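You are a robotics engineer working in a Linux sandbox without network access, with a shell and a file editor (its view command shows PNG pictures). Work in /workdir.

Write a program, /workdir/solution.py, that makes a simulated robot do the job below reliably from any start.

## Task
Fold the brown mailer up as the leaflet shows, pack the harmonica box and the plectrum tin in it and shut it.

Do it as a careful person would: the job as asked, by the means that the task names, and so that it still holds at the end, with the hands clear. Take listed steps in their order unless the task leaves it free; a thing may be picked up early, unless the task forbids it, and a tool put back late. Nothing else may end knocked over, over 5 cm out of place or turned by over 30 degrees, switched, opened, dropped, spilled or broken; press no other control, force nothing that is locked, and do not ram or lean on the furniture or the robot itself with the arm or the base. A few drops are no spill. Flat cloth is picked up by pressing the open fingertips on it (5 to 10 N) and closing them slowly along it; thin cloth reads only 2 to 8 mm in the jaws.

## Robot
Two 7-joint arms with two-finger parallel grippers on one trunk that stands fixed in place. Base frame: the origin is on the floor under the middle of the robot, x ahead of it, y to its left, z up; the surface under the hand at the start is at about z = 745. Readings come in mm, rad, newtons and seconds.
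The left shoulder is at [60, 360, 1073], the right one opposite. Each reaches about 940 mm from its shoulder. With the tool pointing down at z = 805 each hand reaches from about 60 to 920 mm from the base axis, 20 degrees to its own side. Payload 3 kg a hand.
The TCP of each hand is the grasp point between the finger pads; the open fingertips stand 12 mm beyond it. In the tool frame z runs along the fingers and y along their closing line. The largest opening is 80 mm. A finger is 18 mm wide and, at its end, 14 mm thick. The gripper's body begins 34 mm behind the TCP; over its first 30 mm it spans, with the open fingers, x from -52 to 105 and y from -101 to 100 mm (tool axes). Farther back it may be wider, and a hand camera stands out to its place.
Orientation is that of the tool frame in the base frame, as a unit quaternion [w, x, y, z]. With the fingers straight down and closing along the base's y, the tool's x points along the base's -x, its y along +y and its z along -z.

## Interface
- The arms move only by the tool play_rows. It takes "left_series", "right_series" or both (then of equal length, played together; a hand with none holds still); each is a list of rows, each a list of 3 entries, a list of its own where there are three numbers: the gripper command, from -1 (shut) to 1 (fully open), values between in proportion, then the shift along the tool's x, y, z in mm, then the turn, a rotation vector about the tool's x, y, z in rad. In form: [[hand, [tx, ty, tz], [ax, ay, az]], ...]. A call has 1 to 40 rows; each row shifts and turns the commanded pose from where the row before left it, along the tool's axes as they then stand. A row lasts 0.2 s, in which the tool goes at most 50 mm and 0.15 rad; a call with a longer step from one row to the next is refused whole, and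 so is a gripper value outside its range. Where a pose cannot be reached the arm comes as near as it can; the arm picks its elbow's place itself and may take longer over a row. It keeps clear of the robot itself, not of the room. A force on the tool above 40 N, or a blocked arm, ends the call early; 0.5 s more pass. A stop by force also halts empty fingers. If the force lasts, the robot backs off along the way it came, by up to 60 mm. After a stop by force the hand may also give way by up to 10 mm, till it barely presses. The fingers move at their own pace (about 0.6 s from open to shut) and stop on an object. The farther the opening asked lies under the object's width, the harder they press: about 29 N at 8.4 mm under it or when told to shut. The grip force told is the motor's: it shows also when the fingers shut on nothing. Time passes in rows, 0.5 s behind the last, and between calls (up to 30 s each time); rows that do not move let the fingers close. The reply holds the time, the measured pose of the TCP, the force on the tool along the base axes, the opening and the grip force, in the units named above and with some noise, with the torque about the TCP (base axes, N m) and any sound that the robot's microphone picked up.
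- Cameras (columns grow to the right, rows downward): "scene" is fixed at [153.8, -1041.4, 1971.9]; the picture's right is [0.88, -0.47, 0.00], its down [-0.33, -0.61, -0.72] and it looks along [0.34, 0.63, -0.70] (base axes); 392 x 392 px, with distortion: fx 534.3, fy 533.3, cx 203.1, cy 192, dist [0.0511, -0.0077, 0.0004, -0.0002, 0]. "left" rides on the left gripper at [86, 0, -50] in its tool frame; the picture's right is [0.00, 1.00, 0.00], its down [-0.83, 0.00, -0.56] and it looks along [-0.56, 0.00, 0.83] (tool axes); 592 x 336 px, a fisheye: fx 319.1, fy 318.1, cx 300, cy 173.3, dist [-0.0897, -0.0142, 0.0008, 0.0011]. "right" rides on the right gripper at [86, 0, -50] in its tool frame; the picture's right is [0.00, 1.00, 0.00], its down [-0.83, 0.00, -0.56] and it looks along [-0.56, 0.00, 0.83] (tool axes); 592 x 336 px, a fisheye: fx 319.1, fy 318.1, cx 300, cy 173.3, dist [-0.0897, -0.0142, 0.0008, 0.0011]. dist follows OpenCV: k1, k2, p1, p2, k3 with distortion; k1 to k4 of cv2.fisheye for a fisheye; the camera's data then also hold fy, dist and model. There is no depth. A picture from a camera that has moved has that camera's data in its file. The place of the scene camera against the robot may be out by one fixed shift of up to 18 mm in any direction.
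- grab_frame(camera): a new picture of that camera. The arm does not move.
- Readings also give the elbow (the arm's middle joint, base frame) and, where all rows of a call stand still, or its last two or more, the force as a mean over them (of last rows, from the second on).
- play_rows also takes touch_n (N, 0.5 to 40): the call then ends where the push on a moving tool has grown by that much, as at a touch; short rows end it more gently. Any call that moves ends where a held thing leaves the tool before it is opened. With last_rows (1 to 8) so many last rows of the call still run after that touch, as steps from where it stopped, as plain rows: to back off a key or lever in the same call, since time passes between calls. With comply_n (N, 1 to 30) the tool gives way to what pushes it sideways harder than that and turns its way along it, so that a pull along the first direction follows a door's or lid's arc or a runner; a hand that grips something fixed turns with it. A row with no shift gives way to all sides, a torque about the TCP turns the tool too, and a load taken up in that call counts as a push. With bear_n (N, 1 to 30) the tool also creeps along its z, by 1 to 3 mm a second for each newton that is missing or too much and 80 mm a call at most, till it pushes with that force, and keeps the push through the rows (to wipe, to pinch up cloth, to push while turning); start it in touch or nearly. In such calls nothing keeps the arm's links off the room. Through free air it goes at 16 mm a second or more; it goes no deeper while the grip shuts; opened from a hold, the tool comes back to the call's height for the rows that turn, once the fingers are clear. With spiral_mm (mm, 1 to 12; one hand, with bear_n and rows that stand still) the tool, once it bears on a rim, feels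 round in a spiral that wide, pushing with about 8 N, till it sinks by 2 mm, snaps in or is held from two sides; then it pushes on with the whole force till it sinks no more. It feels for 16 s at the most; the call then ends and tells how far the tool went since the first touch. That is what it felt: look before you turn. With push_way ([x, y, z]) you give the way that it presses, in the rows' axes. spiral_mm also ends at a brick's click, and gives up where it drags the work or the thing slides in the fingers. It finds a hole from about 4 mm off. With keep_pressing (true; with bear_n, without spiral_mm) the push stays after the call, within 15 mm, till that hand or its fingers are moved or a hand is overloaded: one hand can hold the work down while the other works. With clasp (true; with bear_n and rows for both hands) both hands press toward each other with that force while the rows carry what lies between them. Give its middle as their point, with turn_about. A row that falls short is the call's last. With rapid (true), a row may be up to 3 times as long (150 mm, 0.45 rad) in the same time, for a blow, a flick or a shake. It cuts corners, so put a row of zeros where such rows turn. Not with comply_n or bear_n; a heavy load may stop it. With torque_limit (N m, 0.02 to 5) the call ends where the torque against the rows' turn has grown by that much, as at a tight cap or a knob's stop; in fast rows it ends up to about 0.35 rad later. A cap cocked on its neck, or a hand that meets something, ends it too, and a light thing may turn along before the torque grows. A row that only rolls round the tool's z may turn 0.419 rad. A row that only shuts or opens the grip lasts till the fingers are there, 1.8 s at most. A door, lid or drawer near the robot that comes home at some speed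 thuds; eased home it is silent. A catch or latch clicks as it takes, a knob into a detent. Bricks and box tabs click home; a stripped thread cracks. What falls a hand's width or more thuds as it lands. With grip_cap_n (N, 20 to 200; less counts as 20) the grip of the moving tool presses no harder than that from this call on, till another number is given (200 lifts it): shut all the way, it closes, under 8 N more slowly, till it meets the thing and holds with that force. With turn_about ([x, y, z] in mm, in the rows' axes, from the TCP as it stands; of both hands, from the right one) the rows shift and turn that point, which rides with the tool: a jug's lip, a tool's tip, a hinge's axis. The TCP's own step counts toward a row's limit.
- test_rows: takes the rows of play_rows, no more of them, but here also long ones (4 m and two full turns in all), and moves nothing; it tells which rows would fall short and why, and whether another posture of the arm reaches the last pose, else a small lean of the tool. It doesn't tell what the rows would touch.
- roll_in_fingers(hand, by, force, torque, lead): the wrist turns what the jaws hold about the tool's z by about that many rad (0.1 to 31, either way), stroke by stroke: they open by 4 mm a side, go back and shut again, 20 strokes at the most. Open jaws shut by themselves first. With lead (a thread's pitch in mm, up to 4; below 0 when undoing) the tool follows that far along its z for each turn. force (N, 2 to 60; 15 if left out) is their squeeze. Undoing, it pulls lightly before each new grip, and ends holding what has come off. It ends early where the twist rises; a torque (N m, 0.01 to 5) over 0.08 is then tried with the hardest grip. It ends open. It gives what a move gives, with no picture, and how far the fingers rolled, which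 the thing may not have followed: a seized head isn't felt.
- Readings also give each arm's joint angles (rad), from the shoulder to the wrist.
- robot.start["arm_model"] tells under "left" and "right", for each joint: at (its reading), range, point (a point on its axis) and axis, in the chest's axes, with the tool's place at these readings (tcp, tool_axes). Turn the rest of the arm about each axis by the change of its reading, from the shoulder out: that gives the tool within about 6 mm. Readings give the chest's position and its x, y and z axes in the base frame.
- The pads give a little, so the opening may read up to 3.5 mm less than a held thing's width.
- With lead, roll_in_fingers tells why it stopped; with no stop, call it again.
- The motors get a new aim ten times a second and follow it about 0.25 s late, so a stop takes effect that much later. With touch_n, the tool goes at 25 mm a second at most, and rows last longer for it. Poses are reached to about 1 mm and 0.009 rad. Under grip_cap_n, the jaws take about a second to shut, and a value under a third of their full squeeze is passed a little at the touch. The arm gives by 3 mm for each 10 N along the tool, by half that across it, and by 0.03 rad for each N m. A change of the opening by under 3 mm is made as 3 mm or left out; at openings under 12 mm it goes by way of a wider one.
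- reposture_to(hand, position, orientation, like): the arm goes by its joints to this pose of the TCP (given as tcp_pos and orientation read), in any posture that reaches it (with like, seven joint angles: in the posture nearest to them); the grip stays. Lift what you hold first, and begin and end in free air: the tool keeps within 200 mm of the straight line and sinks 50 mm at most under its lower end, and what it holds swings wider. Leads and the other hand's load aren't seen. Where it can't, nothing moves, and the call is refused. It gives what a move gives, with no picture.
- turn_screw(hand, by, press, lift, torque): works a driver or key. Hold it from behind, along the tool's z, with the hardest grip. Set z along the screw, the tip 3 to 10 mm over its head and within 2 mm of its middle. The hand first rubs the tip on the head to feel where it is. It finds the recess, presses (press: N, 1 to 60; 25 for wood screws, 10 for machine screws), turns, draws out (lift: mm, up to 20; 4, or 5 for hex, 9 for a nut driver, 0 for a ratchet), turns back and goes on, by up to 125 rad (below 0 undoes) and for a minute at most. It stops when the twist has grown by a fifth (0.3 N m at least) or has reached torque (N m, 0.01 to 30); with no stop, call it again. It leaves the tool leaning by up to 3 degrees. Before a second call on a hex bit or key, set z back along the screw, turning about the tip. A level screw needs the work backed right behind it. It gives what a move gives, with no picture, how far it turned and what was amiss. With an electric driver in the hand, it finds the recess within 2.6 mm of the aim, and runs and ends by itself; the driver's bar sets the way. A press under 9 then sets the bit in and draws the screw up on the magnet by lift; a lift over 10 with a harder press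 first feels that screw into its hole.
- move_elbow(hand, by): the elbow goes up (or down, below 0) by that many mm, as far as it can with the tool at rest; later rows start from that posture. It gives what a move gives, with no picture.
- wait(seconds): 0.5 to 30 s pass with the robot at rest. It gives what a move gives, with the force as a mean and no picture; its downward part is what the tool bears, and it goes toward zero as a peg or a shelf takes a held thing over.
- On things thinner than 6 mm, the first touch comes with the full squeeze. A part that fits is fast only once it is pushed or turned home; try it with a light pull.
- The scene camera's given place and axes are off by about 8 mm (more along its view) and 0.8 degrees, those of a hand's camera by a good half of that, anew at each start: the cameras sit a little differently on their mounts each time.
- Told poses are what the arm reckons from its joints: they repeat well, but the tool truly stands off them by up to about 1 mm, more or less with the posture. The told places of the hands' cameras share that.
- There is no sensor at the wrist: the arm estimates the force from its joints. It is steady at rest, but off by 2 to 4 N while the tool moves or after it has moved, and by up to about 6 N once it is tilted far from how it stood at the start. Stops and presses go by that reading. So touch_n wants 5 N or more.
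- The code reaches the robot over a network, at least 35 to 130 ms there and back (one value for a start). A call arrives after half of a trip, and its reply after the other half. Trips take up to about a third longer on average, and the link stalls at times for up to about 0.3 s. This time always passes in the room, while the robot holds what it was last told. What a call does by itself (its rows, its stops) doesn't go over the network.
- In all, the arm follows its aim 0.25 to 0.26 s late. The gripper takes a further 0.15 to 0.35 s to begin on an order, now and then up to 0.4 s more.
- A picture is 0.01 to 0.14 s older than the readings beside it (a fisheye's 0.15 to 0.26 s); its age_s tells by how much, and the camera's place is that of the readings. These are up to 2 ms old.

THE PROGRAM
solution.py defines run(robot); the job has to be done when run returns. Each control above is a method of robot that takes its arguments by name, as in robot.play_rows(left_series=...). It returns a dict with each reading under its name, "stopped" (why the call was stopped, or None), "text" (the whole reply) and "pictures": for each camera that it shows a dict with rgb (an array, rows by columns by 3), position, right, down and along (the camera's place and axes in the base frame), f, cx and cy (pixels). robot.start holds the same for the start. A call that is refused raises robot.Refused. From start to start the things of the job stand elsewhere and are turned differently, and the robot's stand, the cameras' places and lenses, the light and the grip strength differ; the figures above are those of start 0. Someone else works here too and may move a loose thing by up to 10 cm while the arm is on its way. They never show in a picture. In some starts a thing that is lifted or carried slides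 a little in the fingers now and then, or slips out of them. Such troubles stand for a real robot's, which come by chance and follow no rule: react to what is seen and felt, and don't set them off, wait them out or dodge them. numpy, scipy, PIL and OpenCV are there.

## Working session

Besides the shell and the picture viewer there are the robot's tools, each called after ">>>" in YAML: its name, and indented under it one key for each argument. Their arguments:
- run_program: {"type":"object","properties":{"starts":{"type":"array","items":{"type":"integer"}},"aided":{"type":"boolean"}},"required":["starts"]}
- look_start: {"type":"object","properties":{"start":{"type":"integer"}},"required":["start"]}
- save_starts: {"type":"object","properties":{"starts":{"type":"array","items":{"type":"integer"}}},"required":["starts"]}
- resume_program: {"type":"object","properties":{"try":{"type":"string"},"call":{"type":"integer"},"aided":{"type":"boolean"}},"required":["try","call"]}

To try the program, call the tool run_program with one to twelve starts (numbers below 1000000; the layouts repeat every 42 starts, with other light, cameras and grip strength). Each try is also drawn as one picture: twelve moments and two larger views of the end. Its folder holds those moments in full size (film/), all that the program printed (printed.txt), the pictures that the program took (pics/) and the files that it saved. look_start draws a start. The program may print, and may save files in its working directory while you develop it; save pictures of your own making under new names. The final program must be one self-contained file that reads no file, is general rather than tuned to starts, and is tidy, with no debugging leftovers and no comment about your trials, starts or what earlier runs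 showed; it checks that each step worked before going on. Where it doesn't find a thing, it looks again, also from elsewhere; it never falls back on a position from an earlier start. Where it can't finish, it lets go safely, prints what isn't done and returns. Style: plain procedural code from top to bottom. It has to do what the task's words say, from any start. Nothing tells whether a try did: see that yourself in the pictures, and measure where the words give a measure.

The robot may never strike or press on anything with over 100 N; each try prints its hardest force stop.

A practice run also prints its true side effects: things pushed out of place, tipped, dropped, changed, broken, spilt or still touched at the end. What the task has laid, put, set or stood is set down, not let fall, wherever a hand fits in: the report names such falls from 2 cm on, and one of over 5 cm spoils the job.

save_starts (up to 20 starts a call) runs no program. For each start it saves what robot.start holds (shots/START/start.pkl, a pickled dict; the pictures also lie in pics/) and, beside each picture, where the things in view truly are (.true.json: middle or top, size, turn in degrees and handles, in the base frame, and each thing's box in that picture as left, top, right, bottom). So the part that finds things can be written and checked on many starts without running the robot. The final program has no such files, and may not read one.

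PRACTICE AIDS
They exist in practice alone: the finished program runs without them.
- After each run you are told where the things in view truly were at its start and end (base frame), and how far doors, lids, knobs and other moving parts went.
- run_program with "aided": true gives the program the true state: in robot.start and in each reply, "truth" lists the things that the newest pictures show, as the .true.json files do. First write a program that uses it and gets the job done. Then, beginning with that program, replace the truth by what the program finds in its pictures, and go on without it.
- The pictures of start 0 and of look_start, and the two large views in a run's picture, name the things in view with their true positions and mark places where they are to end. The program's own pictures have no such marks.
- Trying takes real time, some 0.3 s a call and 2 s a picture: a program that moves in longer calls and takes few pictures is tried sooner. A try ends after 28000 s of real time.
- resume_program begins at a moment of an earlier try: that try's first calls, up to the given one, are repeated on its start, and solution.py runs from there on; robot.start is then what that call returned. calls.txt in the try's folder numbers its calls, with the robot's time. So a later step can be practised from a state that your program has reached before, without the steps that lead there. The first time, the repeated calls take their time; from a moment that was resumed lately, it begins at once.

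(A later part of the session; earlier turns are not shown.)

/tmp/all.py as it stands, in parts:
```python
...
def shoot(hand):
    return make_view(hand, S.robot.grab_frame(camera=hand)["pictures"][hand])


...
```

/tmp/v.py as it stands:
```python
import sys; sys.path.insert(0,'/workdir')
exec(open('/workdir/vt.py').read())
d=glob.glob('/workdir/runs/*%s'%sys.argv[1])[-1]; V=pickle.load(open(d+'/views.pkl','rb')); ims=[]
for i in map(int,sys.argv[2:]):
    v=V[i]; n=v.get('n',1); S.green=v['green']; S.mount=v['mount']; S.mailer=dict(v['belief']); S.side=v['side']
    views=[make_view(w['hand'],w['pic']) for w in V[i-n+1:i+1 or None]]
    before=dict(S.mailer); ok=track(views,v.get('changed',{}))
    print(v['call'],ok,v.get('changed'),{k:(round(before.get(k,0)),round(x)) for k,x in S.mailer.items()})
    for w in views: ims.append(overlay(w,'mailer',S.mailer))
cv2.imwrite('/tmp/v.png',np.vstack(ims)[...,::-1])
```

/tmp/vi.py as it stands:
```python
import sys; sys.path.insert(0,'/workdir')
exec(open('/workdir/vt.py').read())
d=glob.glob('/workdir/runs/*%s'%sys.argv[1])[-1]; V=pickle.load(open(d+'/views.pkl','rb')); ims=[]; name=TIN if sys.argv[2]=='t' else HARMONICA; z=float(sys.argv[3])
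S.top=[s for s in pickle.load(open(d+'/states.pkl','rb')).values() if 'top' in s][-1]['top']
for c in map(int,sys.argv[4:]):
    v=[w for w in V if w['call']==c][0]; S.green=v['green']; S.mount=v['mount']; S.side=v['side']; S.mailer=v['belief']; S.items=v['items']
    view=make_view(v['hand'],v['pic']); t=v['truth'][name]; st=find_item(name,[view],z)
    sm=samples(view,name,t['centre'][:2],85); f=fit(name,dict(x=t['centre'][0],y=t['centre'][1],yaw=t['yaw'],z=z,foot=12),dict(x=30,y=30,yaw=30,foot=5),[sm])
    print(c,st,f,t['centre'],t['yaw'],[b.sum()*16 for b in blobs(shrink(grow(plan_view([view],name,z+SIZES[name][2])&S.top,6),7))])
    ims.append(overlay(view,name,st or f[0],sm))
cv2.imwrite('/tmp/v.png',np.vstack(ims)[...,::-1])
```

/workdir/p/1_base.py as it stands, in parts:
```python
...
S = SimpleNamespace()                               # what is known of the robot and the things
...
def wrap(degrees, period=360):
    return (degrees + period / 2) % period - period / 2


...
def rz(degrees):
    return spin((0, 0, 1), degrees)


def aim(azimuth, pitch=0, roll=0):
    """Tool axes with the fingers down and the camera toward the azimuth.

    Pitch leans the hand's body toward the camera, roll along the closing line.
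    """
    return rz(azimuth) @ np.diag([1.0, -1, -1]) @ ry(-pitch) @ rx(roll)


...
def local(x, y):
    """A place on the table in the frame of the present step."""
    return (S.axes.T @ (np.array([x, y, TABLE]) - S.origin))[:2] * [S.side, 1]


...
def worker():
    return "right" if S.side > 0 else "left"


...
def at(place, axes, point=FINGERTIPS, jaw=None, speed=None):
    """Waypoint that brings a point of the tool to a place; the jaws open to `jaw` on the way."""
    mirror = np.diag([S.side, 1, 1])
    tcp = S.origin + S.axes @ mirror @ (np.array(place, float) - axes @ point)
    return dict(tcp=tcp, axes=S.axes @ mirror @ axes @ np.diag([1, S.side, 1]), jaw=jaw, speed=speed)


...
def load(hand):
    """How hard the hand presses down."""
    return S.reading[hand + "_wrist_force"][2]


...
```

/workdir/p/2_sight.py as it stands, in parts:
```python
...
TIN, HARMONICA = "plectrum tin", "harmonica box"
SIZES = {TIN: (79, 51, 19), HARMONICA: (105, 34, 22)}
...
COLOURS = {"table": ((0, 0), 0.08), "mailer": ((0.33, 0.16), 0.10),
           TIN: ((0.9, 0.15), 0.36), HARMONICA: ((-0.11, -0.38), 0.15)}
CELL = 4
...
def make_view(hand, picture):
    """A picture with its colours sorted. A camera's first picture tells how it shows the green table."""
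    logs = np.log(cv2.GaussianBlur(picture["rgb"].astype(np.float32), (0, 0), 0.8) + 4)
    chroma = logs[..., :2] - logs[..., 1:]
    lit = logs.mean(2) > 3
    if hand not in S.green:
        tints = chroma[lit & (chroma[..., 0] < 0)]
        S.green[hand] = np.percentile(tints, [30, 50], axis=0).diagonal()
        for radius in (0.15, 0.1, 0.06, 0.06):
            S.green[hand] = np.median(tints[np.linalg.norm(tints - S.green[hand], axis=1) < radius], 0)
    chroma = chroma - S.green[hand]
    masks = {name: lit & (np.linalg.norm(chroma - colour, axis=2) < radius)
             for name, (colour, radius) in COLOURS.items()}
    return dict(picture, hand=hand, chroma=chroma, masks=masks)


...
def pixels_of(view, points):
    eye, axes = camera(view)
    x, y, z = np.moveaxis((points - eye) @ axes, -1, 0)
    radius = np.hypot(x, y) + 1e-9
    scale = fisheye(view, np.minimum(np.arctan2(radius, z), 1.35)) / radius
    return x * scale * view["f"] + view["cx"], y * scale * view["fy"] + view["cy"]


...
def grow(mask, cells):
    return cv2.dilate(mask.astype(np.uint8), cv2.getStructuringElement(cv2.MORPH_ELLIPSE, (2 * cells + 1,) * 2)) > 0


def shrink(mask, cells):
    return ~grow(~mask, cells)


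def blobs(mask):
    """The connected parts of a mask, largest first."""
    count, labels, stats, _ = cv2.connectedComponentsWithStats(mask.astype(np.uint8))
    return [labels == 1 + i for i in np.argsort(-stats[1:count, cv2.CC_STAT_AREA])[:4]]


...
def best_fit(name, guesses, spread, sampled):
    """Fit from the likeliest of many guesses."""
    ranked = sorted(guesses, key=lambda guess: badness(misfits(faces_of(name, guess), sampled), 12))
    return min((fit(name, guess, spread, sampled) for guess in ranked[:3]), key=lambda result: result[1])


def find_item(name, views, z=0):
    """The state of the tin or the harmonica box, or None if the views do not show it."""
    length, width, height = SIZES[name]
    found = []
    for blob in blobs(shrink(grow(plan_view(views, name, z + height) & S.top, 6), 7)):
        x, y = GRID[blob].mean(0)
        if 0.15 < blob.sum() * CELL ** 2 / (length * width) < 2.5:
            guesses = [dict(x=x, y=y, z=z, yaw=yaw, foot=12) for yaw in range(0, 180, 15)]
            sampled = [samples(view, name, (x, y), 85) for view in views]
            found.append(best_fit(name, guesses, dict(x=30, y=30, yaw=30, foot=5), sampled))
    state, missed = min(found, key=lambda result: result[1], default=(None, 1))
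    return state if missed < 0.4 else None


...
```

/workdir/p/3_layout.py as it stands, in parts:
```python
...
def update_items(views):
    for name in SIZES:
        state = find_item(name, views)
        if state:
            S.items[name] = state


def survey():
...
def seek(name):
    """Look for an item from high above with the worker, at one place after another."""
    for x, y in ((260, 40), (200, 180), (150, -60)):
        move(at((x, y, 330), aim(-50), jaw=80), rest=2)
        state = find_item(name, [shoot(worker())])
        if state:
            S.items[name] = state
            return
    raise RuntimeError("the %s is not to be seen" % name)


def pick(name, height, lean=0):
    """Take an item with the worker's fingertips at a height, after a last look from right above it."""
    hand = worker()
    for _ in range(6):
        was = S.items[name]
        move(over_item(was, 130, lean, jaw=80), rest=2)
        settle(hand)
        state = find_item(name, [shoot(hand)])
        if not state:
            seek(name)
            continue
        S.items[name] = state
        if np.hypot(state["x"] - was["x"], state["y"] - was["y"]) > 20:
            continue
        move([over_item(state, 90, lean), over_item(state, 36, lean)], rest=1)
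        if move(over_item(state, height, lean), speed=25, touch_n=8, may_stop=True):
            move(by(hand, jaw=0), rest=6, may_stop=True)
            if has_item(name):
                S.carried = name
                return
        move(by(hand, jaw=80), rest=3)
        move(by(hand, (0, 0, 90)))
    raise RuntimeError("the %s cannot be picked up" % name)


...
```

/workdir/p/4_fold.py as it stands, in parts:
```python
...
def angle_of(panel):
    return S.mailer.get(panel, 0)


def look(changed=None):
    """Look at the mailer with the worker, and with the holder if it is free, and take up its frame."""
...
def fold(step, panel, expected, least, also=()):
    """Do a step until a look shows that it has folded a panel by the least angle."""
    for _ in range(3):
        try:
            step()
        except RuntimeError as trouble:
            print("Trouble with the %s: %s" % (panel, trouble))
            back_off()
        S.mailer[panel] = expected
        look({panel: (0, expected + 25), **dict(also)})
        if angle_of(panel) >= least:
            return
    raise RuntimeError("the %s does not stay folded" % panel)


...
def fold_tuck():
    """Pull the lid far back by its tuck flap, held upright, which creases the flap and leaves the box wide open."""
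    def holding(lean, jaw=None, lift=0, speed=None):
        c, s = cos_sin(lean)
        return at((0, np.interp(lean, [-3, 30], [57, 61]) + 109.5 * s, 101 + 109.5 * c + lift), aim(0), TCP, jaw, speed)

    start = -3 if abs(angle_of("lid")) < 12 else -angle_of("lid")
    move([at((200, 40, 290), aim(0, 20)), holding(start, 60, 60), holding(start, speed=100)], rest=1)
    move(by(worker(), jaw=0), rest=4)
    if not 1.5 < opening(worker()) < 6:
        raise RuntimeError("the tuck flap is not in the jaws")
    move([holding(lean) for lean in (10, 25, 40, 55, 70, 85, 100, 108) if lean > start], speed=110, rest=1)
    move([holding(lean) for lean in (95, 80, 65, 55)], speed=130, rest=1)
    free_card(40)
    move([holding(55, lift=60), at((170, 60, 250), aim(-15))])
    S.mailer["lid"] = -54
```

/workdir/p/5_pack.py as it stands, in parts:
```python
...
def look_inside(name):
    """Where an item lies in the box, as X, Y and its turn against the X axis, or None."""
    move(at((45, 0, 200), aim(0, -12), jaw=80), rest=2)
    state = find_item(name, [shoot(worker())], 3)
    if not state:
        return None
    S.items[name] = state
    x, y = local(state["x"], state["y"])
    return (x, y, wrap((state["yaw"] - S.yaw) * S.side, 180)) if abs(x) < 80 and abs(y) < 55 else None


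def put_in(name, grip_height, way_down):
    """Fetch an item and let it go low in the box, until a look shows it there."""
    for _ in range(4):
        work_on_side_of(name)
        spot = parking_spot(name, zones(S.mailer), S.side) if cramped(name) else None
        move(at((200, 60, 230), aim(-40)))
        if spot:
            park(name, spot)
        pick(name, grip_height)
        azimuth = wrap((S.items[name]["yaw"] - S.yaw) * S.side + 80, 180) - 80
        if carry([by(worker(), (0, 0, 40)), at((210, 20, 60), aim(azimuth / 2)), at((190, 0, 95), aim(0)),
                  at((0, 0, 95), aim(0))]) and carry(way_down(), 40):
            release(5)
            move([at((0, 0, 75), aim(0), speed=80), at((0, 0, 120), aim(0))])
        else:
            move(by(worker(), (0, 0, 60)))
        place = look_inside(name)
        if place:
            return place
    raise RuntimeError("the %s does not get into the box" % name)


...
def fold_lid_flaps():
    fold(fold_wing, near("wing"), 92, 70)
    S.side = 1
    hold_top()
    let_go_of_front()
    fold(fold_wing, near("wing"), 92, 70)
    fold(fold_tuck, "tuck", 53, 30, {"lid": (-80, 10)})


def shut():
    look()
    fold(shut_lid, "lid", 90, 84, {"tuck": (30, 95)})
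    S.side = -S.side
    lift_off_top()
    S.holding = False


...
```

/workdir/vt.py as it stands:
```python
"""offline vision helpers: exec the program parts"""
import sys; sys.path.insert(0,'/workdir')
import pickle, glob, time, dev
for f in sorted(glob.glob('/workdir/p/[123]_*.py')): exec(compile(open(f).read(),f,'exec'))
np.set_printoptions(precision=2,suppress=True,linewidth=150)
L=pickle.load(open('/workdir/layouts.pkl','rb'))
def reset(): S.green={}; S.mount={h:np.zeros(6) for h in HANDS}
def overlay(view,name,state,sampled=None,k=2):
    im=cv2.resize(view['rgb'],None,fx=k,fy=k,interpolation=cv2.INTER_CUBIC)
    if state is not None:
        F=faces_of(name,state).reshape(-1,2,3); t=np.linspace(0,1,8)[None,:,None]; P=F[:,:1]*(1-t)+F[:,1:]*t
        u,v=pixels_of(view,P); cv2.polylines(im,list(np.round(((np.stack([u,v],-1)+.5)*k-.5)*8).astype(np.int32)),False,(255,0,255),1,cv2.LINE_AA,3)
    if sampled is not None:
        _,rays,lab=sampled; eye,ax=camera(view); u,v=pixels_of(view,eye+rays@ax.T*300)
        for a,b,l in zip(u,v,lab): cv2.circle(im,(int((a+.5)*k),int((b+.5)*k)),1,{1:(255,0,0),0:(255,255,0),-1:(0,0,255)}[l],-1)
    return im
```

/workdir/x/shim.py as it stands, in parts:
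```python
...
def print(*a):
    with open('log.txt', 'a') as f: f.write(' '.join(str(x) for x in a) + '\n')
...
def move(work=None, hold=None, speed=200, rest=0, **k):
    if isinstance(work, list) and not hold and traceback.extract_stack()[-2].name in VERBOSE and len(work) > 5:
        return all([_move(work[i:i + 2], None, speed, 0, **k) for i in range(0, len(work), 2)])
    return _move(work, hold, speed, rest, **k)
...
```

View /tmp/v.png

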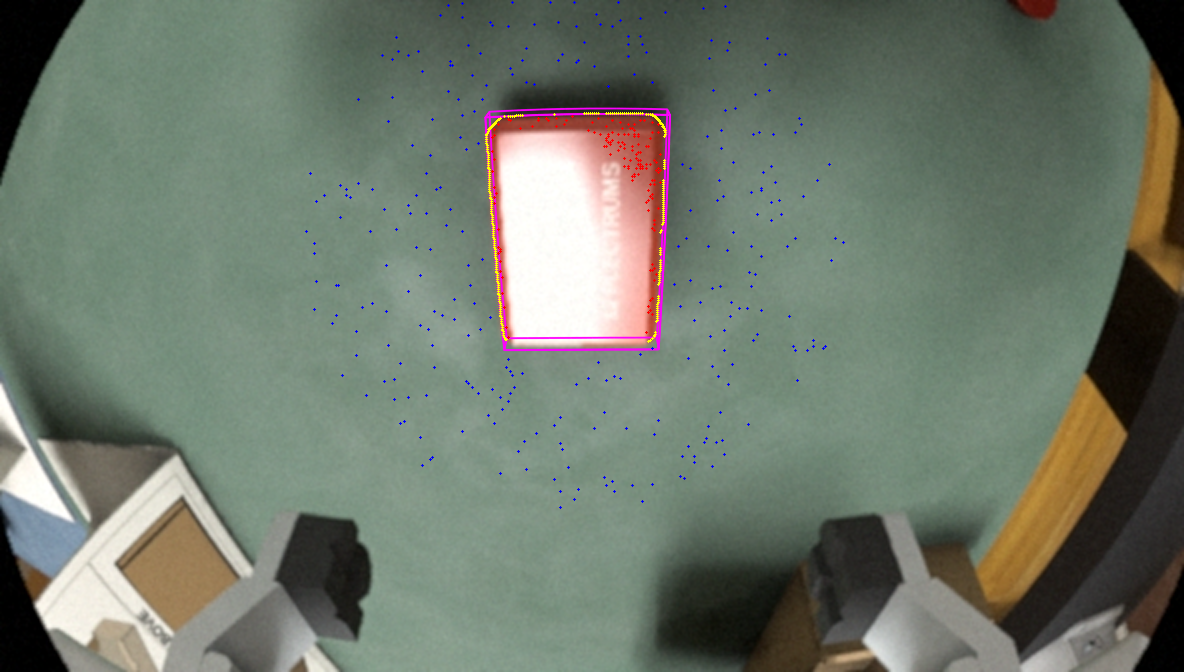

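```bash
cd /workdir; cat > /tmp/reg.py <<'E'
import sys; sys.path.insert(0,'/workdir')
exec(open('/workdir/vt.py').read())
from multiprocessing import Pool
def one(d):
    out=[]
    try: V=pickle.load(open(d+'/views.pkl','rb')); S.top=[s for s in pickle.load(open(d+'/states.pkl','rb')).values() if 'top' in s][-1]['top']
    except Exception: return out
    for v in V[4:]:
        S.green=dict(v['green']); S.mount=v['mount']; view=make_view(v['hand'],v['pic'])
        for name in SIZES:
            t=v['truth'].get(name)
            if not t or name not in v['fresh'] or t['centre'][2]>760: continue
            u,w=pixels_of(view,np.array(t['centre'],float))
            if not (60<u<530 and 25<w<250): continue
            st=find_item(name,[view]); dist=np.linalg.norm(view['position']-t['centre'])
            out.append((d[-12:],v['call'],name[:4],int(dist),None if st is None else round(float(np.hypot(st['x']-t['centre'][0],st['y']-t['centre'][1])),1),None if st is None else round(float(wrap(st['yaw']-t['yaw'],180)))))
    return out
with Pool(8) as p: R=sum(p.map(one,sorted(glob.glob('/workdir/runs/04[2-9]*')+glob.glob('/workdir/runs/05*'))),[])
print(len(R),'none',sum(r[4] is None for r in R),'bad',sum(r[4] is not None and (r[4]>10 or abs(r[5])>8) for r in R),'median',np.median([r[4] for r in R if r[4] is not None]))
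print([r for r in R if r[4] is None or r[4]>10 or abs(r[5])>8][:40])
E
nproc; time python3 /tmp/reg.py
python3 - <<'E'
s=open('/workdir/p/2_sight.py').read()
s=s.replace('''    return dict(picture, hand=hand, chroma=chroma, masks=masks)
''','''    masks[TIN] = filled(masks[TIN]) & ~masks["table"]           # glare can whiten all of its lid but the rim
    return dict(picture, hand=hand, chroma=chroma, masks=masks)
''')
s=s.replace('''def blobs(mask):''','''def filled(mask):
    """Each patch of a mask filled out to its convex hull."""
    hulls = np.zeros(mask.shape, np.uint8)
    for outline in cv2.findContours(grow(mask, 2).astype(np.uint8), cv2.RETR_EXTERNAL, cv2.CHAIN_APPROX_SIMPLE)[0]:
        cv2.fillConvexPoly(hulls, cv2.convexHull(outline), 1)
    return shrink(hulls > 0, 2)


def blobs(mask):''')
open('/workdir/p/2_sight.py','w').write(s)
E
python3 /tmp/reg.py;  python3 /tmp/vi.py 054_start195 t 0 201
```

```text
2
377 none 6 bad 0 median 3.3
[('054_start195', 201, 'plec', 200, None, None), ('054_start195', 205, 'plec', 201, None, None), ('054_start195', 209, 'plec', 201, None, None), ('054_start195', 213, 'plec', 202, None, None), ('054_start195', 217, 'plec', 203, None, None), ('054_start195', 221, 'plec', 202, None, None)]
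377 none 0 bad 0 median 3.2
[]
201 {'x': np.float64(646.5094973881662), 'y': np.float64(-192.59689455917845), 'z': 0.0, 'yaw': np.float64(89.82521015404133), 'foot': np.float64(11.113855431193928)} ({'x': np.float64(646.4998389679097), 'y': np.float64(-194.50752058100605), 'yaw': np.float64(-90.15352262459288), 'z': 0.0, 'foot': np.float64(12.0)}, np.float64(0.0392156862745098)) [648.0, -194.0, 754.0] -90.0 [np.int64(2848)]
real	0m15.080s
user	0m24.801s
sys	0m4.001s
```

```bash
cd /workdir; python3 - <<'E'
s=open('p/3_layout.py').read()
old=s[s.index('        if state:\n            S.items[name] = state\n            return\n    raise RuntimeError("the %s is not to be seen"'):s.index('    raise RuntimeError("the %s is not to be seen" % name)')]
s=s.replace(old+'    raise RuntimeError("the %s is not to be seen"','        if state:\n            return state\n    raise RuntimeError("the %s is not to be seen"')
old='''        state = find_item(name, [shoot(hand)])
        if not state:
            seek(name)
            continue
        S.items[name] = state
'''
new='''        state = S.items[name] = find_item(name, [shoot(hand)]) or seek(name)
'''
assert old in s
s=s.replace(old,new)
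open('p/3_layout.py','w').write(s)
E
sed -n '/^def seek/,/^def carry/p' p/3_layout.py; ./mk truth resume=049_start195:3
```

```text
def seek(name):
    """Look for an item from high above with the worker, at one place after another."""
    for x, y in ((260, 40), (200, 180), (150, -60)):
        move(at((x, y, 330), aim(-50), jaw=80), rest=2)
        state = find_item(name, [shoot(worker())])
        if state:
            return state
    raise RuntimeError("the %s is not to be seen" % name)


def pick(name, height, lean=0):
    """Take an item with the worker's fingertips at a height, after a last look from right above it."""
    hand = worker()
    for _ in range(6):
        was = S.items[name]
        move(over_item(was, 130, lean, jaw=80), rest=2)
        settle(hand)
        state = S.items[name] = find_item(name, [shoot(hand)]) or seek(name)
        if np.hypot(state["x"] - was["x"], state["y"] - was["y"]) > 20:
            continue
        move([over_item(state, 90, lean), over_item(state, 36, lean)], rest=1)
        if move(over_item(state, height, lean), speed=25, touch_n=8, may_stop=True):
            move(by(hand, jaw=0), rest=6, may_stop=True)
            if has_item(name):
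                S.carried = name
                return
        move(by(hand, jaw=80), rest=3)
        move(by(hand, (0, 0, 90)))
    raise RuntimeError("the %s cannot be picked up" % name)


def carry(path, speed=150):
resume 049_start195 call 98
```

>>> resume_program:
  try: "runs/049_start195"
  call: 98
  aided: true

```text
start 195: the program ran to its end; ended at 513 s after 134 calls; force stops 0; side effects: band mailer left side is still touched; band mailer left roll is still touched; picture: runs/055_start195/film.png
truly, at the start (base frame, mm): brown mailer middle [536.0, 157.0, 746.0], turned -78.0 degrees; harmonica box middle [707.0, 374.0, 756.0], turned -4.0 degrees; brown mailer inside top [540.0, 158.0, 748.0], turned -78.0 degrees; plectrum tin middle [751.0, -166.0, 754.0], turned -129.0 degrees; brown mailer right inner wall middle [575.0, -28.0, 746.0], turned to 0.0 degrees (shut 90.0, open 0.0); reel table middle [565.0, -320.0, 752.0], turned -90.0 degrees; empty reel middle [690.0, -352.0, 750.0], turned -90.0 degrees; brown mailer left inner wall middle [496.0, 342.0, 746.0], turned to 0.0 degrees (shut 90.0, open 0.0); brown mailer left wall top middle [504.0, 309.0, 746.0], turned to 0.0 degrees (shut 90.0, open 0.0); brown mailer right wall top middle [568.0, 6.0, 746.0], turned to 0.0 degrees (shut 90.0, open 0.0); brown mailer left outer wall middle [511.0, 275.0, 746.0], turned to -0.0 degrees (shut 90.0, open 0.0); reel nut middle [490.0, -305.0, 752.0], turned -90.0 degrees; brown mailer left back ear middle [598.0, 283.0, 746.0], turned to 0.0 degrees (shut 90.0, open 0.0); brown mailer right outer wall middle [560.0, 40.0, 746.0], turned to -0.0 degrees (shut 90.0, open 0.0); brown mailer left front ear middle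 [428.0, 247.0, 746.0], turned to -0.0 degrees (shut 90.0, open 0.0); brown mailer right back ear middle [643.0, 68.0, 746.0], turned to 0.0 degrees (shut 90.0, open 0.0)
truly, at the end (base frame, mm): brown mailer middle [481.0, 87.0, 746.0], turned -91.0 degrees; harmonica box middle [707.0, 374.0, 756.0], turned -4.0 degrees; brown mailer inside top [485.0, 87.0, 748.0], turned -91.0 degrees; plectrum tin middle [510.0, 84.0, 757.0], turned -91.0 degrees; brown mailer left wall top middle [483.0, 172.0, 810.0], turned to 89.8 degrees (shut 90.0, open 0.0); brown mailer left outer wall middle [483.0, 175.0, 778.0], turned to 89.6 degrees (shut 90.0, open 0.0); brown mailer left inner wall middle [483.0, 168.0, 779.0], turned to 89.5 degrees (shut 90.0, open 0.0); brown mailer left back ear middle [514.0, 171.0, 777.0], turned to 89.5 degrees (shut 90.0, open 0.0); brown mailer left lid wing middle [577.0, 161.0, 856.0], turned to 93.8 degrees (shut 90.0, open 0.0); brown mailer front wall middle [425.0, 88.0, 778.0], turned to 91.0 degrees (shut 90.0, open 0.0); brown mailer back wall middle [538.0, 86.0, 778.0], turned to 89.3 degrees (shut 90.0, open 0.0); brown mailer right lid wing middle [574.0, 10.0, 856.0], turned to 93.8 degrees (shut 90.0, open 0.0); brown mailer right wall top middle [480.0, 2.0, 810.0], turned to 86.5 degrees (shut 90.0, open 0.0); brown mailer lid middle [587.0, 85.0, 836.0], turned to -60.7 degrees (shut 90.0, open 0.0); brown mailer tuck flap middle [637.0, 84.0, 890.0], turned to 56.9 degrees (shut 90.0, open 0.0); brown mailer right inner wall middle [480.0, 6.0, 779.0], turned to 92.8 degrees (shut 90.0, open 0.0)
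truly, parts that move: brown mailer right inner wall turns from 90 (shut) to 0 (open) degrees: 0 at the start, -0.5 to 118.6 on the way, 92.8 at the end; brown mailer left inner wall turns from 90 (shut) to 0 (open) degrees: 0 at the start, -0.5 to 105.5 on the way, 89.5 at the end; brown mailer left wall top turns from 90 (shut) to 0 (open) degrees: 0 at the start, -0.8 to 99.4 on the way, 89.8 at the end; brown mailer right wall top turns from 90 (shut) to 0 (open) degrees: 0 at the start, -0.7 to 87.8 on the way, 86.5 at the end; brown mailer left outer wall turns from 90 (shut) to 0 (open) degrees: -0 at the start, -2.5 to 90.4 on the way, 89.6 at the end; brown mailer left back ear turns from 90 (shut) to 0 (open) degrees: 0 at the start, 0 to 90.1 on the way, 89.5 at the end; brown mailer right outer wall turns from 90 (shut) to 0 (open) degrees: -0 at the start, -2.3 to 90.4 on the way, 89.6 at the end; brown mailer left front ear turns from 90 (shut) to 0 (open) degrees: -0 at the start, -0 to 90 on the way, 89.5 at the end
```

```bash
cd /workdir; ./lg | cut -c1-230
```

```text
== /workdir/runs/055_start195
#### step 3 fold_side_walls from call 98
102 237s hold_leaning_front |l w2.9 |r F1,-2,16 e0,2,6 > F=81 B=52 lfe=79 lbe=88 rfe=77 rbe=90
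107 254s straighten_walls |l F-2,-1,6 w2.9 > F=92 B=91
      seen ok 0.06 -0.8,-0.9,-0.6 B 92/91
114 269s raise_side_wall |l F-3,-1,7 e-1,1,3 w2.9 > rfe=89 ro=85 rt=9 ri=6
119 277s roll_inner_wall |l F-1,0,8 e0,1,3 w2.9 > ro=89 rt=74 ri=94
   124 (11, 7)      z 21.0 Fz 25 w 9.3 gf 14 o 90 t 77 i 103 tab 82.0,2.2 B 85
   !! call 125 ['heard: click, click']
   126 (16, 14.5)   z 20.6 Fz 12 w 14.4 gf 0 o 90 t 80 i 100 tab 80.7,1.9 B 88
   127 (12, 14.5)   z 19.6 Fz 17 w 14.4 gf 0 o 90 t 88 i 93 tab 82.0,1.0 B 88
129 296s latch_inner_wall |l F-3,-1,8 w2.9 > B=88 rt=87
      seen ok 0.09 1.0,-1.0,-0.8 
134 309s hold_upright_front- |l w2.9 |r w2.9
137 315s free_card- |r w2.9
143 328s raise_side_wall- |r w2.9 > lfe=89 lo=86 lt=6 li=6
148 336s roll_inner_wall- |l w21.2 |r w2.9 > lo=89 lt=96 li=65
   !! call 151 ['heard: click, click']
   152 (11, 7)      z 21.0 Fz 26 w 9.3 gf 16 o 90 t 82 i 99 tab 82.0,1.7 B 89
   154 (16, 14.5)   z 20.3 Fz 10 w 14.4 gf 0 o 90 t 88 i 91 tab 80.7,0.9 B 89
   155 (12, 14.5)   z 20.1 Fz 21 w 14.4 gf 0 o 90 t 90 i 90 tab 80.8,0.8 B 89
157 355s latch_inner_wall- |r w2.9 > lt=90 li=90
      seen ok 0.04 -0.4,-2.3,0.2 
#### step 4 fold_lid_flaps from call 159
166 375s fold_wing- |r w2.9 > B=91 lw=94
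      seen ok 0.08 0.9,-1.4,0.1 
172 389s hold_top |l F-1,0,18 e0,2,6 |r w2.9
175 395s free_card |l F-1,0,18 e0,2,6
183 417s fold_wing |l F-2,1,14 e0,2,5 > rw=94
      seen ok 0.09 -1.0,-2.2,-0.2 rw 90/94
192 440s   free_card |l F-2,0,14 e0,2,5 > L=-55 T=54 M2,3,0 y0 t0
193 442s fold_tuck |l F-2,0,15 e0,2,5 M2,3,0 y0 t0
      seen ok 0.08 -1.5,-0.6,-0.2 L -52/-55
202 462s   free_card |l F-2,1,14 e0,2,5 > L=-58 T=57
203 465s fold_tuck |l F-2,0,14 e0,2,5
      seen ok 0.05 -0.7,-0.9,-0.1 L -54/-58
#### step 5 pack_tin from call 205
      item plec -1.7,-1.7,-0.0 true [648.0, -194.0, 754.0] 0
211 478s pick plec |l F-1,0,14 e0,2,5 |r w50.5
212 482s carry |l F-1,0,13 e0,2,5 |r w50.5
213 485s carry |l F-2,0,13 e0,2,5 |r w50.5 > L=-86
      item plec 0.8,-0.4,0.3 true [480.0, 85.0, 757.0] 0
      item plec None true [510.0, 84.0, 757.0] 0
      item plec None true [510.0, 84.0, 757.0] 0
      item plec None true [510.0, 84.0, 757.0] 0
232 512s FAILED the tin leaves no room for the harmonica box |l F-1,1,14 e0,2,5 > L=-61
pack_tin:1346 < run:1588
```

```bash
cd /workdir; python3 -c "
import pickle;print([v['call'] for v in pickle.load(open('runs/055_start195/views.pkl','rb'))])"; python3 /tmp/vi.py 055_start195 t 3 217 222
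```

```text
[109, 131, 159, 168, 185, 195, 205, 208, 217, 222, 227, 232]
217 {'x': np.float64(479.55664981713386), 'y': np.float64(84.1853293248232), 'z': 3.0, 'yaw': np.float64(89.31516311649413), 'foot': np.float64(13.44076970602405)} ({'x': np.float64(479.55757963948287), 'y': np.float64(84.1854708945963), 'yaw': np.float64(-90.69330239847132), 'z': 3.0, 'foot': np.float64(13.439691390418389)}, np.float64(0.03253796095444685)) [480.0, 85.0, 757.0] -91.0 [np.int64(3248)]
222 None ({'x': np.float64(507.9151537637339), 'y': np.float64(82.5602050137988), 'yaw': np.float64(-91.15425058611882), 'z': 3.0, 'foot': np.float64(12.008781728813034)}, np.float64(0.4792079207920792)) [510.0, 84.0, 757.0] -91.0 [np.int64(5856)]
```

View /tmp/v.png

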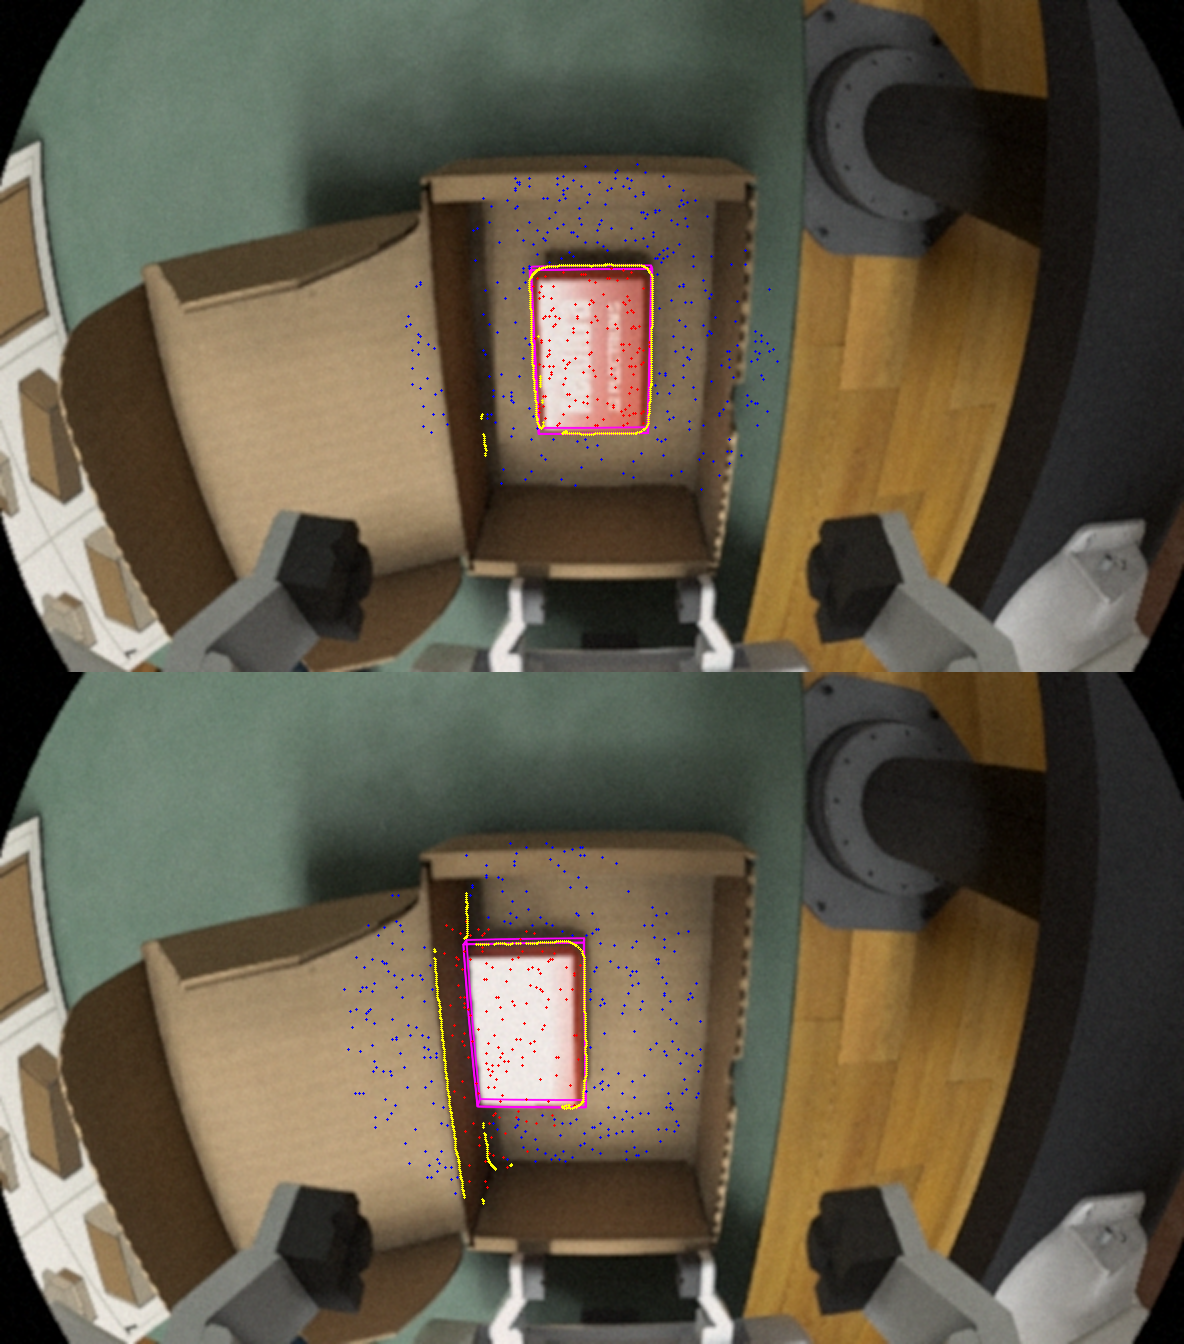

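```bash
cd /workdir; cat > /tmp/c.py <<'E'
import sys; sys.path.insert(0,'/workdir')
exec(open('/workdir/vt.py').read())
V=pickle.load(open('runs/055_start195/views.pkl','rb'))
for c in (217,222):
    v=[w for w in V if w['call']==c][0]; S.green=v['green']; view=make_view(v['hand'],v['pic'])
    for name,(u,w) in dict(back=(228,190),back2=(236,230),left=(300,270),floor=(320,220),lid=(160,200),tuck=(60,200),front=(360,180),rimtop=(265,137),rimside=(290,170),rimside2=(322,170),lidtin=(260,180),lidtin2=(315,180)).items():
        print(c,name,view['rgb'][w,u],view['chroma'][w,u])
# tin colour statistics in table views
A=[]
for d in sorted(glob.glob('runs/04[289]*'))[:24]:
    try: V=pickle.load(open(d+'/views.pkl','rb'))
    except Exception: continue
    P=[];B=[]
    for v in V:
        t=v['truth'].get(TIN)
        S.green=dict(v['green']); S.mount=v['mount']; view=make_view(v['hand'],v['pic'])
        if t and TIN in v['fresh']:
            g=np.array([(x,y,19) for x in np.linspace(-33,33,12) for y in np.linspace(-20,20,8)])@rz(t['yaw']).T+[*t['centre'][:2],745]
            u,w=pixels_of(view,g); ok=(u>60)&(u<530)&(w>5)&(w<250)
            P+=list(view['chroma'][w[ok].astype(int),u[ok].astype(int)])
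    if P: P=np.array(P); print(d[-12:],np.percentile(P[:,0],[10,30,50,70,90]),np.percentile(P[P[:,0]>.55,1],[10,50,90]))
E
python3 /tmp/c.py
```

```text
217 back [65 41 21] [0.59 0.45]
217 back2 [57 34 18] [0.63 0.41]
217 left [81 59 34] [0.46 0.35]
217 floor [132 111  84] [0.32 0.16]
217 lid [186 158 121] [0.31 0.14]
217 tuck [68 48 29] [0.46 0.34]
217 front [87 68 50] [0.39 0.18]
217 rimtop [117  91  70] [0.41 0.13]
217 rimside [231 219 212] [ 0.22 -0.09]
217 rimside2 [129  50  33] [0.99 0.2 ]
217 lidtin [141 121  94] [0.31 0.12]
217 lidtin2 [213 120 107] [ 0.71 -0.01]
222 back [71 44 32] [0.57 0.17]
222 back2 [58 36 21] [0.61 0.32]
222 left [85 61 40] [0.46 0.3 ]
222 floor [152 128  96] [0.32 0.16]
222 lid [183 156 119] [0.31 0.14]
222 tuck [71 51 32] [0.45 0.33]
222 front [100  79  56] [0.39 0.2 ]
222 rimtop [106  56  45] [0.75 0.09]
222 rimside [133  67  48] [0.81 0.18]
222 rimside2 [156 133 102] [0.3  0.15]
222 lidtin [236 231 227] [ 0.18 -0.1 ]
222 lidtin2 [176 151 117] [0.31 0.13]
042_start106 [0.36 0.57 0.74 0.95 1.12] [0.04 0.14 0.35]
042_start110 [0.23 0.43 0.7  0.95 1.1 ] [-0.01  0.17  0.33]
042_start123 [0.29 0.59 0.83 1.02 1.11] [0.1  0.24 0.38]
/042_start72 [0.32 0.69 0.86 1.02 1.14] [0.06 0.21 0.38]
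/042_start86 [0.23 0.69 0.98 1.07 1.11] [0.12 0.27 0.36]
/042_start95 [0.23 0.64 0.88 1.07 1.12] [0.07 0.23 0.36]
048_start128 [0.36 0.62 0.88 1.09 1.15] [0.04 0.27 0.38]
048_start133 [0.28 0.52 0.77 1.01 1.1 ] [0.06 0.24 0.35]
048_start137 [0.34 0.63 0.94 1.12 1.16] [0.06 0.3  0.38]
048_start140 [0.33 0.59 0.79 0.98 1.1 ] [0.03 0.19 0.34]
048_start148 [0.31 0.45 0.67 0.97 1.11] [0.06 0.24 0.36]
048_start152 [0.28 0.54 0.82 1.   1.12] [0.04 0.22 0.36]
048_start165 [0.32 0.64 0.79 0.92 1.08] [0.09 0.18 0.34]
048_start324 [0.36 0.66 0.95 1.11 1.15] [0.04 0.3  0.39]
049_start182 [0.31 0.59 0.8  1.06 1.14] [0.05 0.25 0.37]
049_start190 [0.29 0.6  0.74 0.99 1.08] [0.1  0.21 0.34]
049_start195 [0.32 0.53 0.74 0.95 1.05] [0.05 0.2  0.32]
049_start207 [0.3  0.54 0.77 0.97 1.1 ] [0.05 0.18 0.36]
/049_start45 [0.32 0.68 0.92 1.03 1.12] [0.06 0.24 0.35]
```

```bash
cd /workdir; python3 - <<'E'
s=open('p/2_sight.py').read()
s=s.replace('TIN: ((0.9, 0.15), 0.36)','TIN: ((0.98, 0.12), 0.33)')
open('p/2_sight.py','w').write(s)
s=open('p/4_fold.py').read()
s=s.replace('''        look({panel: (0, expected + 25), **dict(also)})
        if angle_of(panel) >= least:''','''        look({panel: sorted((0, expected + np.copysign(25, expected))), **dict(also)})
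        if abs(angle_of(panel)) >= least:''')
s=s.replace('''    S.mailer["lid"] = -54
''','''    S.mailer["tuck"] = 54
''')
open('p/4_fold.py','w').write(s)
s=open('p/5_pack.py').read()
s=s.replace('''fold(fold_tuck, "tuck", 53, 30, {"lid": (-80, 10)})''','''fold(fold_tuck, "lid", -54, 35)''')
s=s.replace('''def shut():
    look()''','''def shut():
    look({"lid": (-80, 0)})''')
old=s[s.index('    move(at((45, 0, 200), aim(0, -12), jaw=80), rest=2)'):s.index('def put_in')]
new='''    for place, axes in (((45, 0, 200), aim(0, -12)), ((-20, -30, 210), aim(-35, -15)), ((110, 10, 180), aim(10))):
        move(at(place, axes, jaw=80), rest=2)
        state = find_item(name, [shoot(worker())], 3)
        if state:
            S.items[name] = state
            x, y = local(state["x"], state["y"])
            return (x, y, wrap((state["yaw"] - S.yaw) * S.side, 180)) if abs(x) < 80 and abs(y) < 55 else None
    return None


'''
s=s.replace(old,new)
open('p/5_pack.py','w').write(s)
E
python3 /tmp/reg.py; python3 /tmp/vi.py 055_start195 t 3 217 222 227;  python3 /tmp/vi.py 054_start195 t 0 201; python3 /tmp/v.py 055_start195 5 6
```

```text
385 none 0 bad 2 median 3.2
[('055_start195', 222, 'plec', 291, 18.1, 88), ('055_start195', 232, 'plec', 290, 17.2, -90)]
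217 {'x': np.float64(479.52808917599896), 'y': np.float64(83.29124375286328), 'z': 3.0, 'yaw': np.float64(89.31835292385023), 'foot': np.float64(12.0)} ({'x': np.float64(479.5296404099208), 'y': np.float64(83.93176392238468), 'yaw': np.float64(-90.59926658464842), 'z': 3.0, 'foot': np.float64(15.823109973472313)}, np.float64(0.0)) [480.0, 85.0, 757.0] -91.0 [np.int64(2944)]
222 {'x': np.float64(508.11899800041067), 'y': np.float64(82.80341386238187), 'z': 3.0, 'yaw': np.float64(89.09032961310851), 'foot': np.float64(11.675560452968334)} ({'x': np.float64(508.15234863675903), 'y': np.float64(84.8662222573149), 'yaw': np.float64(-90.95372467942016), 'z': 3.0, 'foot': np.float64(11.759073665928694)}, np.float64(0.013605442176870748)) [510.0, 84.0, 757.0] -91.0 [np.int64(1264)]
227 {'x': np.float64(519.7824201299685), 'y': np.float64(69.12914051403092), 'z': 3.0, 'yaw': np.float64(174.57793242761917), 'foot': np.float64(11.905896982354164)} ({'x': np.float64(508.1772871376066), 'y': np.float64(83.34470629839647), 'yaw': np.float64(-91.38972728942825), 'z': 3.0, 'foot': np.float64(14.80421198958545)}, np.float64(0.0035971223021582736)) [510.0, 84.0, 757.0] -91.0 [np.int64(1360)]
201 {'x': np.float64(646.3142021603188), 'y': np.float64(-192.502086658642), 'z': 0.0, 'yaw': np.float64(89.89554877772106), 'foot': np.float64(11.170048921702866)} ({'x': np.float64(646.3089878148552), 'y': np.float64(-194.40661130795854), 'yaw': np.float64(-90.10484263883806), 'z': 0.0, 'foot': np.float64(12.0)}, np.float64(0.04497354497354497)) [648.0, -194.0, 754.0] -90.0 [np.int64(2704)]
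195 True {'tuck': (0, 78), 'lid': (-80, 10)} {'x': (478, 480), 'y': (89, 88), 'yaw': (-91, -91), 'back': (91, 88), 'tip': (0, 0), 'front': (87, 85), 'lid': (-54, -52), 'tuck': (53, 8), 'right front ear': (90, 90), 'right back ear': (90, 90), 'right wing': (90, 91), 'right outer': (91, 87), 'right top': (90, 90), 'right inner': (90, 90), 'left front ear': (90, 90), 'left back ear': (90, 90), 'left wing': (90, 94), 'left outer': (88, 88), 'left top': (90, 90), 'left inner': (90, 90)}
205 True {'tuck': (0, 78), 'lid': (-80, 10)} {'x': (480, 480), 'y': (88, 88), 'yaw': (-91, -91), 'back': (88, 87), 'tip': (0, 0), 'front': (85, 86), 'lid': (-54, -54), 'tuck': (53, 55), 'right front ear': (90, 90), 'right back ear': (90, 90), 'right wing': (91, 91), 'right outer': (87, 86), 'right top': (90, 90), 'right inner': (90, 90), 'left front ear': (90, 90), 'left back ear': (90, 90), 'left wing': (94, 96), 'left outer': (88, 87), 'left top': (90, 89), 'left inner': (90, 90)}
```

View /tmp/v.png

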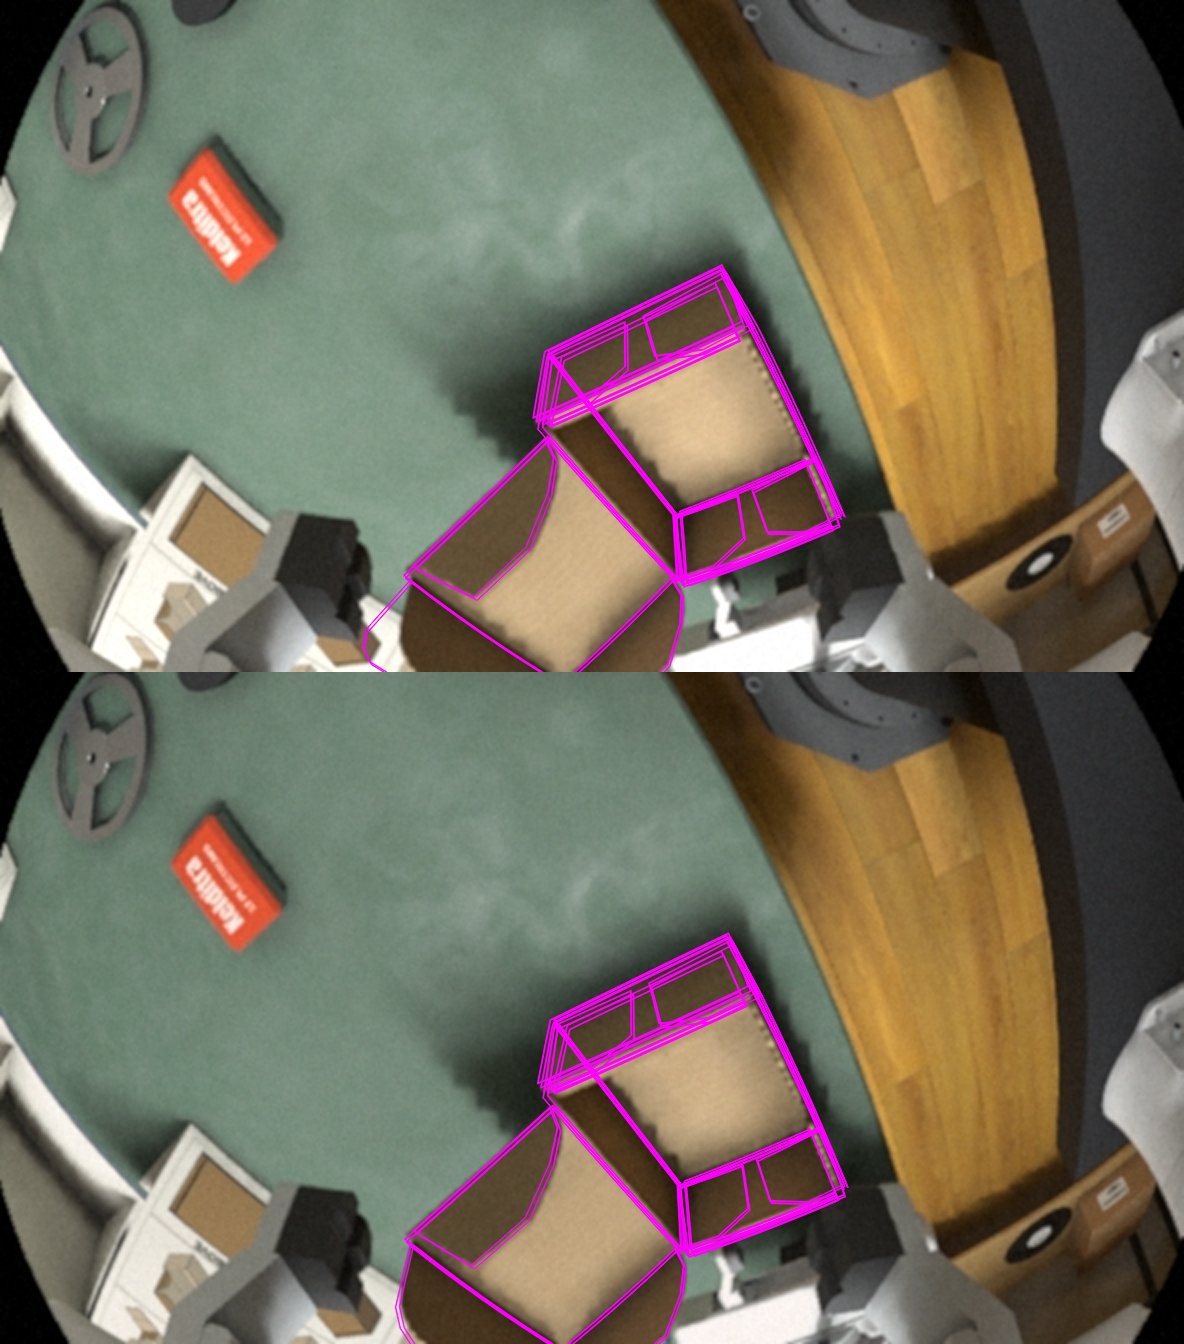

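```bash
cd /workdir; python3 - <<'E'
s=open('p/2_sight.py').read()
s=s.replace('for guess in ranked[:3])','for guess in ranked[:6])').replace('for yaw in range(0, 180, 15)]','for yaw in range(0, 180, 30)]')
open('p/2_sight.py','w').write(s)
E
time python3 /tmp/reg.py; python3 /tmp/vi.py 055_start195 t 3 217 222 227 232 | cut -c1-150; timeout 500 python3 dry.py 27 | tail -4 | cut -c1-200; ./mk truth
```

```text
385 none 0 bad 0 median 3.1
[]
217 {'x': np.float64(479.52808917599896), 'y': np.float64(83.29124375286328), 'z': 3.0, 'yaw': np.float64(89.31835292385023), 'foot': np.float64(12.0)
222 {'x': np.float64(508.1162881655409), 'y': np.float64(82.80341405296862), 'z': 3.0, 'yaw': np.float64(89.10509523910665), 'foot': np.float64(11.683
227 {'x': np.float64(508.2276191610737), 'y': np.float64(82.78600474056636), 'z': 3.0, 'yaw': np.float64(89.08627359063254), 'foot': np.float64(11.242
232 {'x': np.float64(508.54300166220895), 'y': np.float64(82.99177282507021), 'z': 3.0, 'yaw': np.float64(89.12683272433898), 'foot': np.float64(11.17
  park plectrum tin {'x': np.int64(648), 'y': np.int64(-192), 'yaw': -90}
  push [458.  95. -90.] (1, 1)
The mailer is folded, packed and shut.
  432s roll_inner_wall:1185 hands=3.62@10; roll_inner_wall:1188 hands=4.20@0
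real	0m45.422s
user	0m52.344s
sys	0m6.518s
```

```bash
cd /workdir; ./mk truth verbose=shut_lid resume=049_start195:3
```

```text
resume 049_start195 call 98
```

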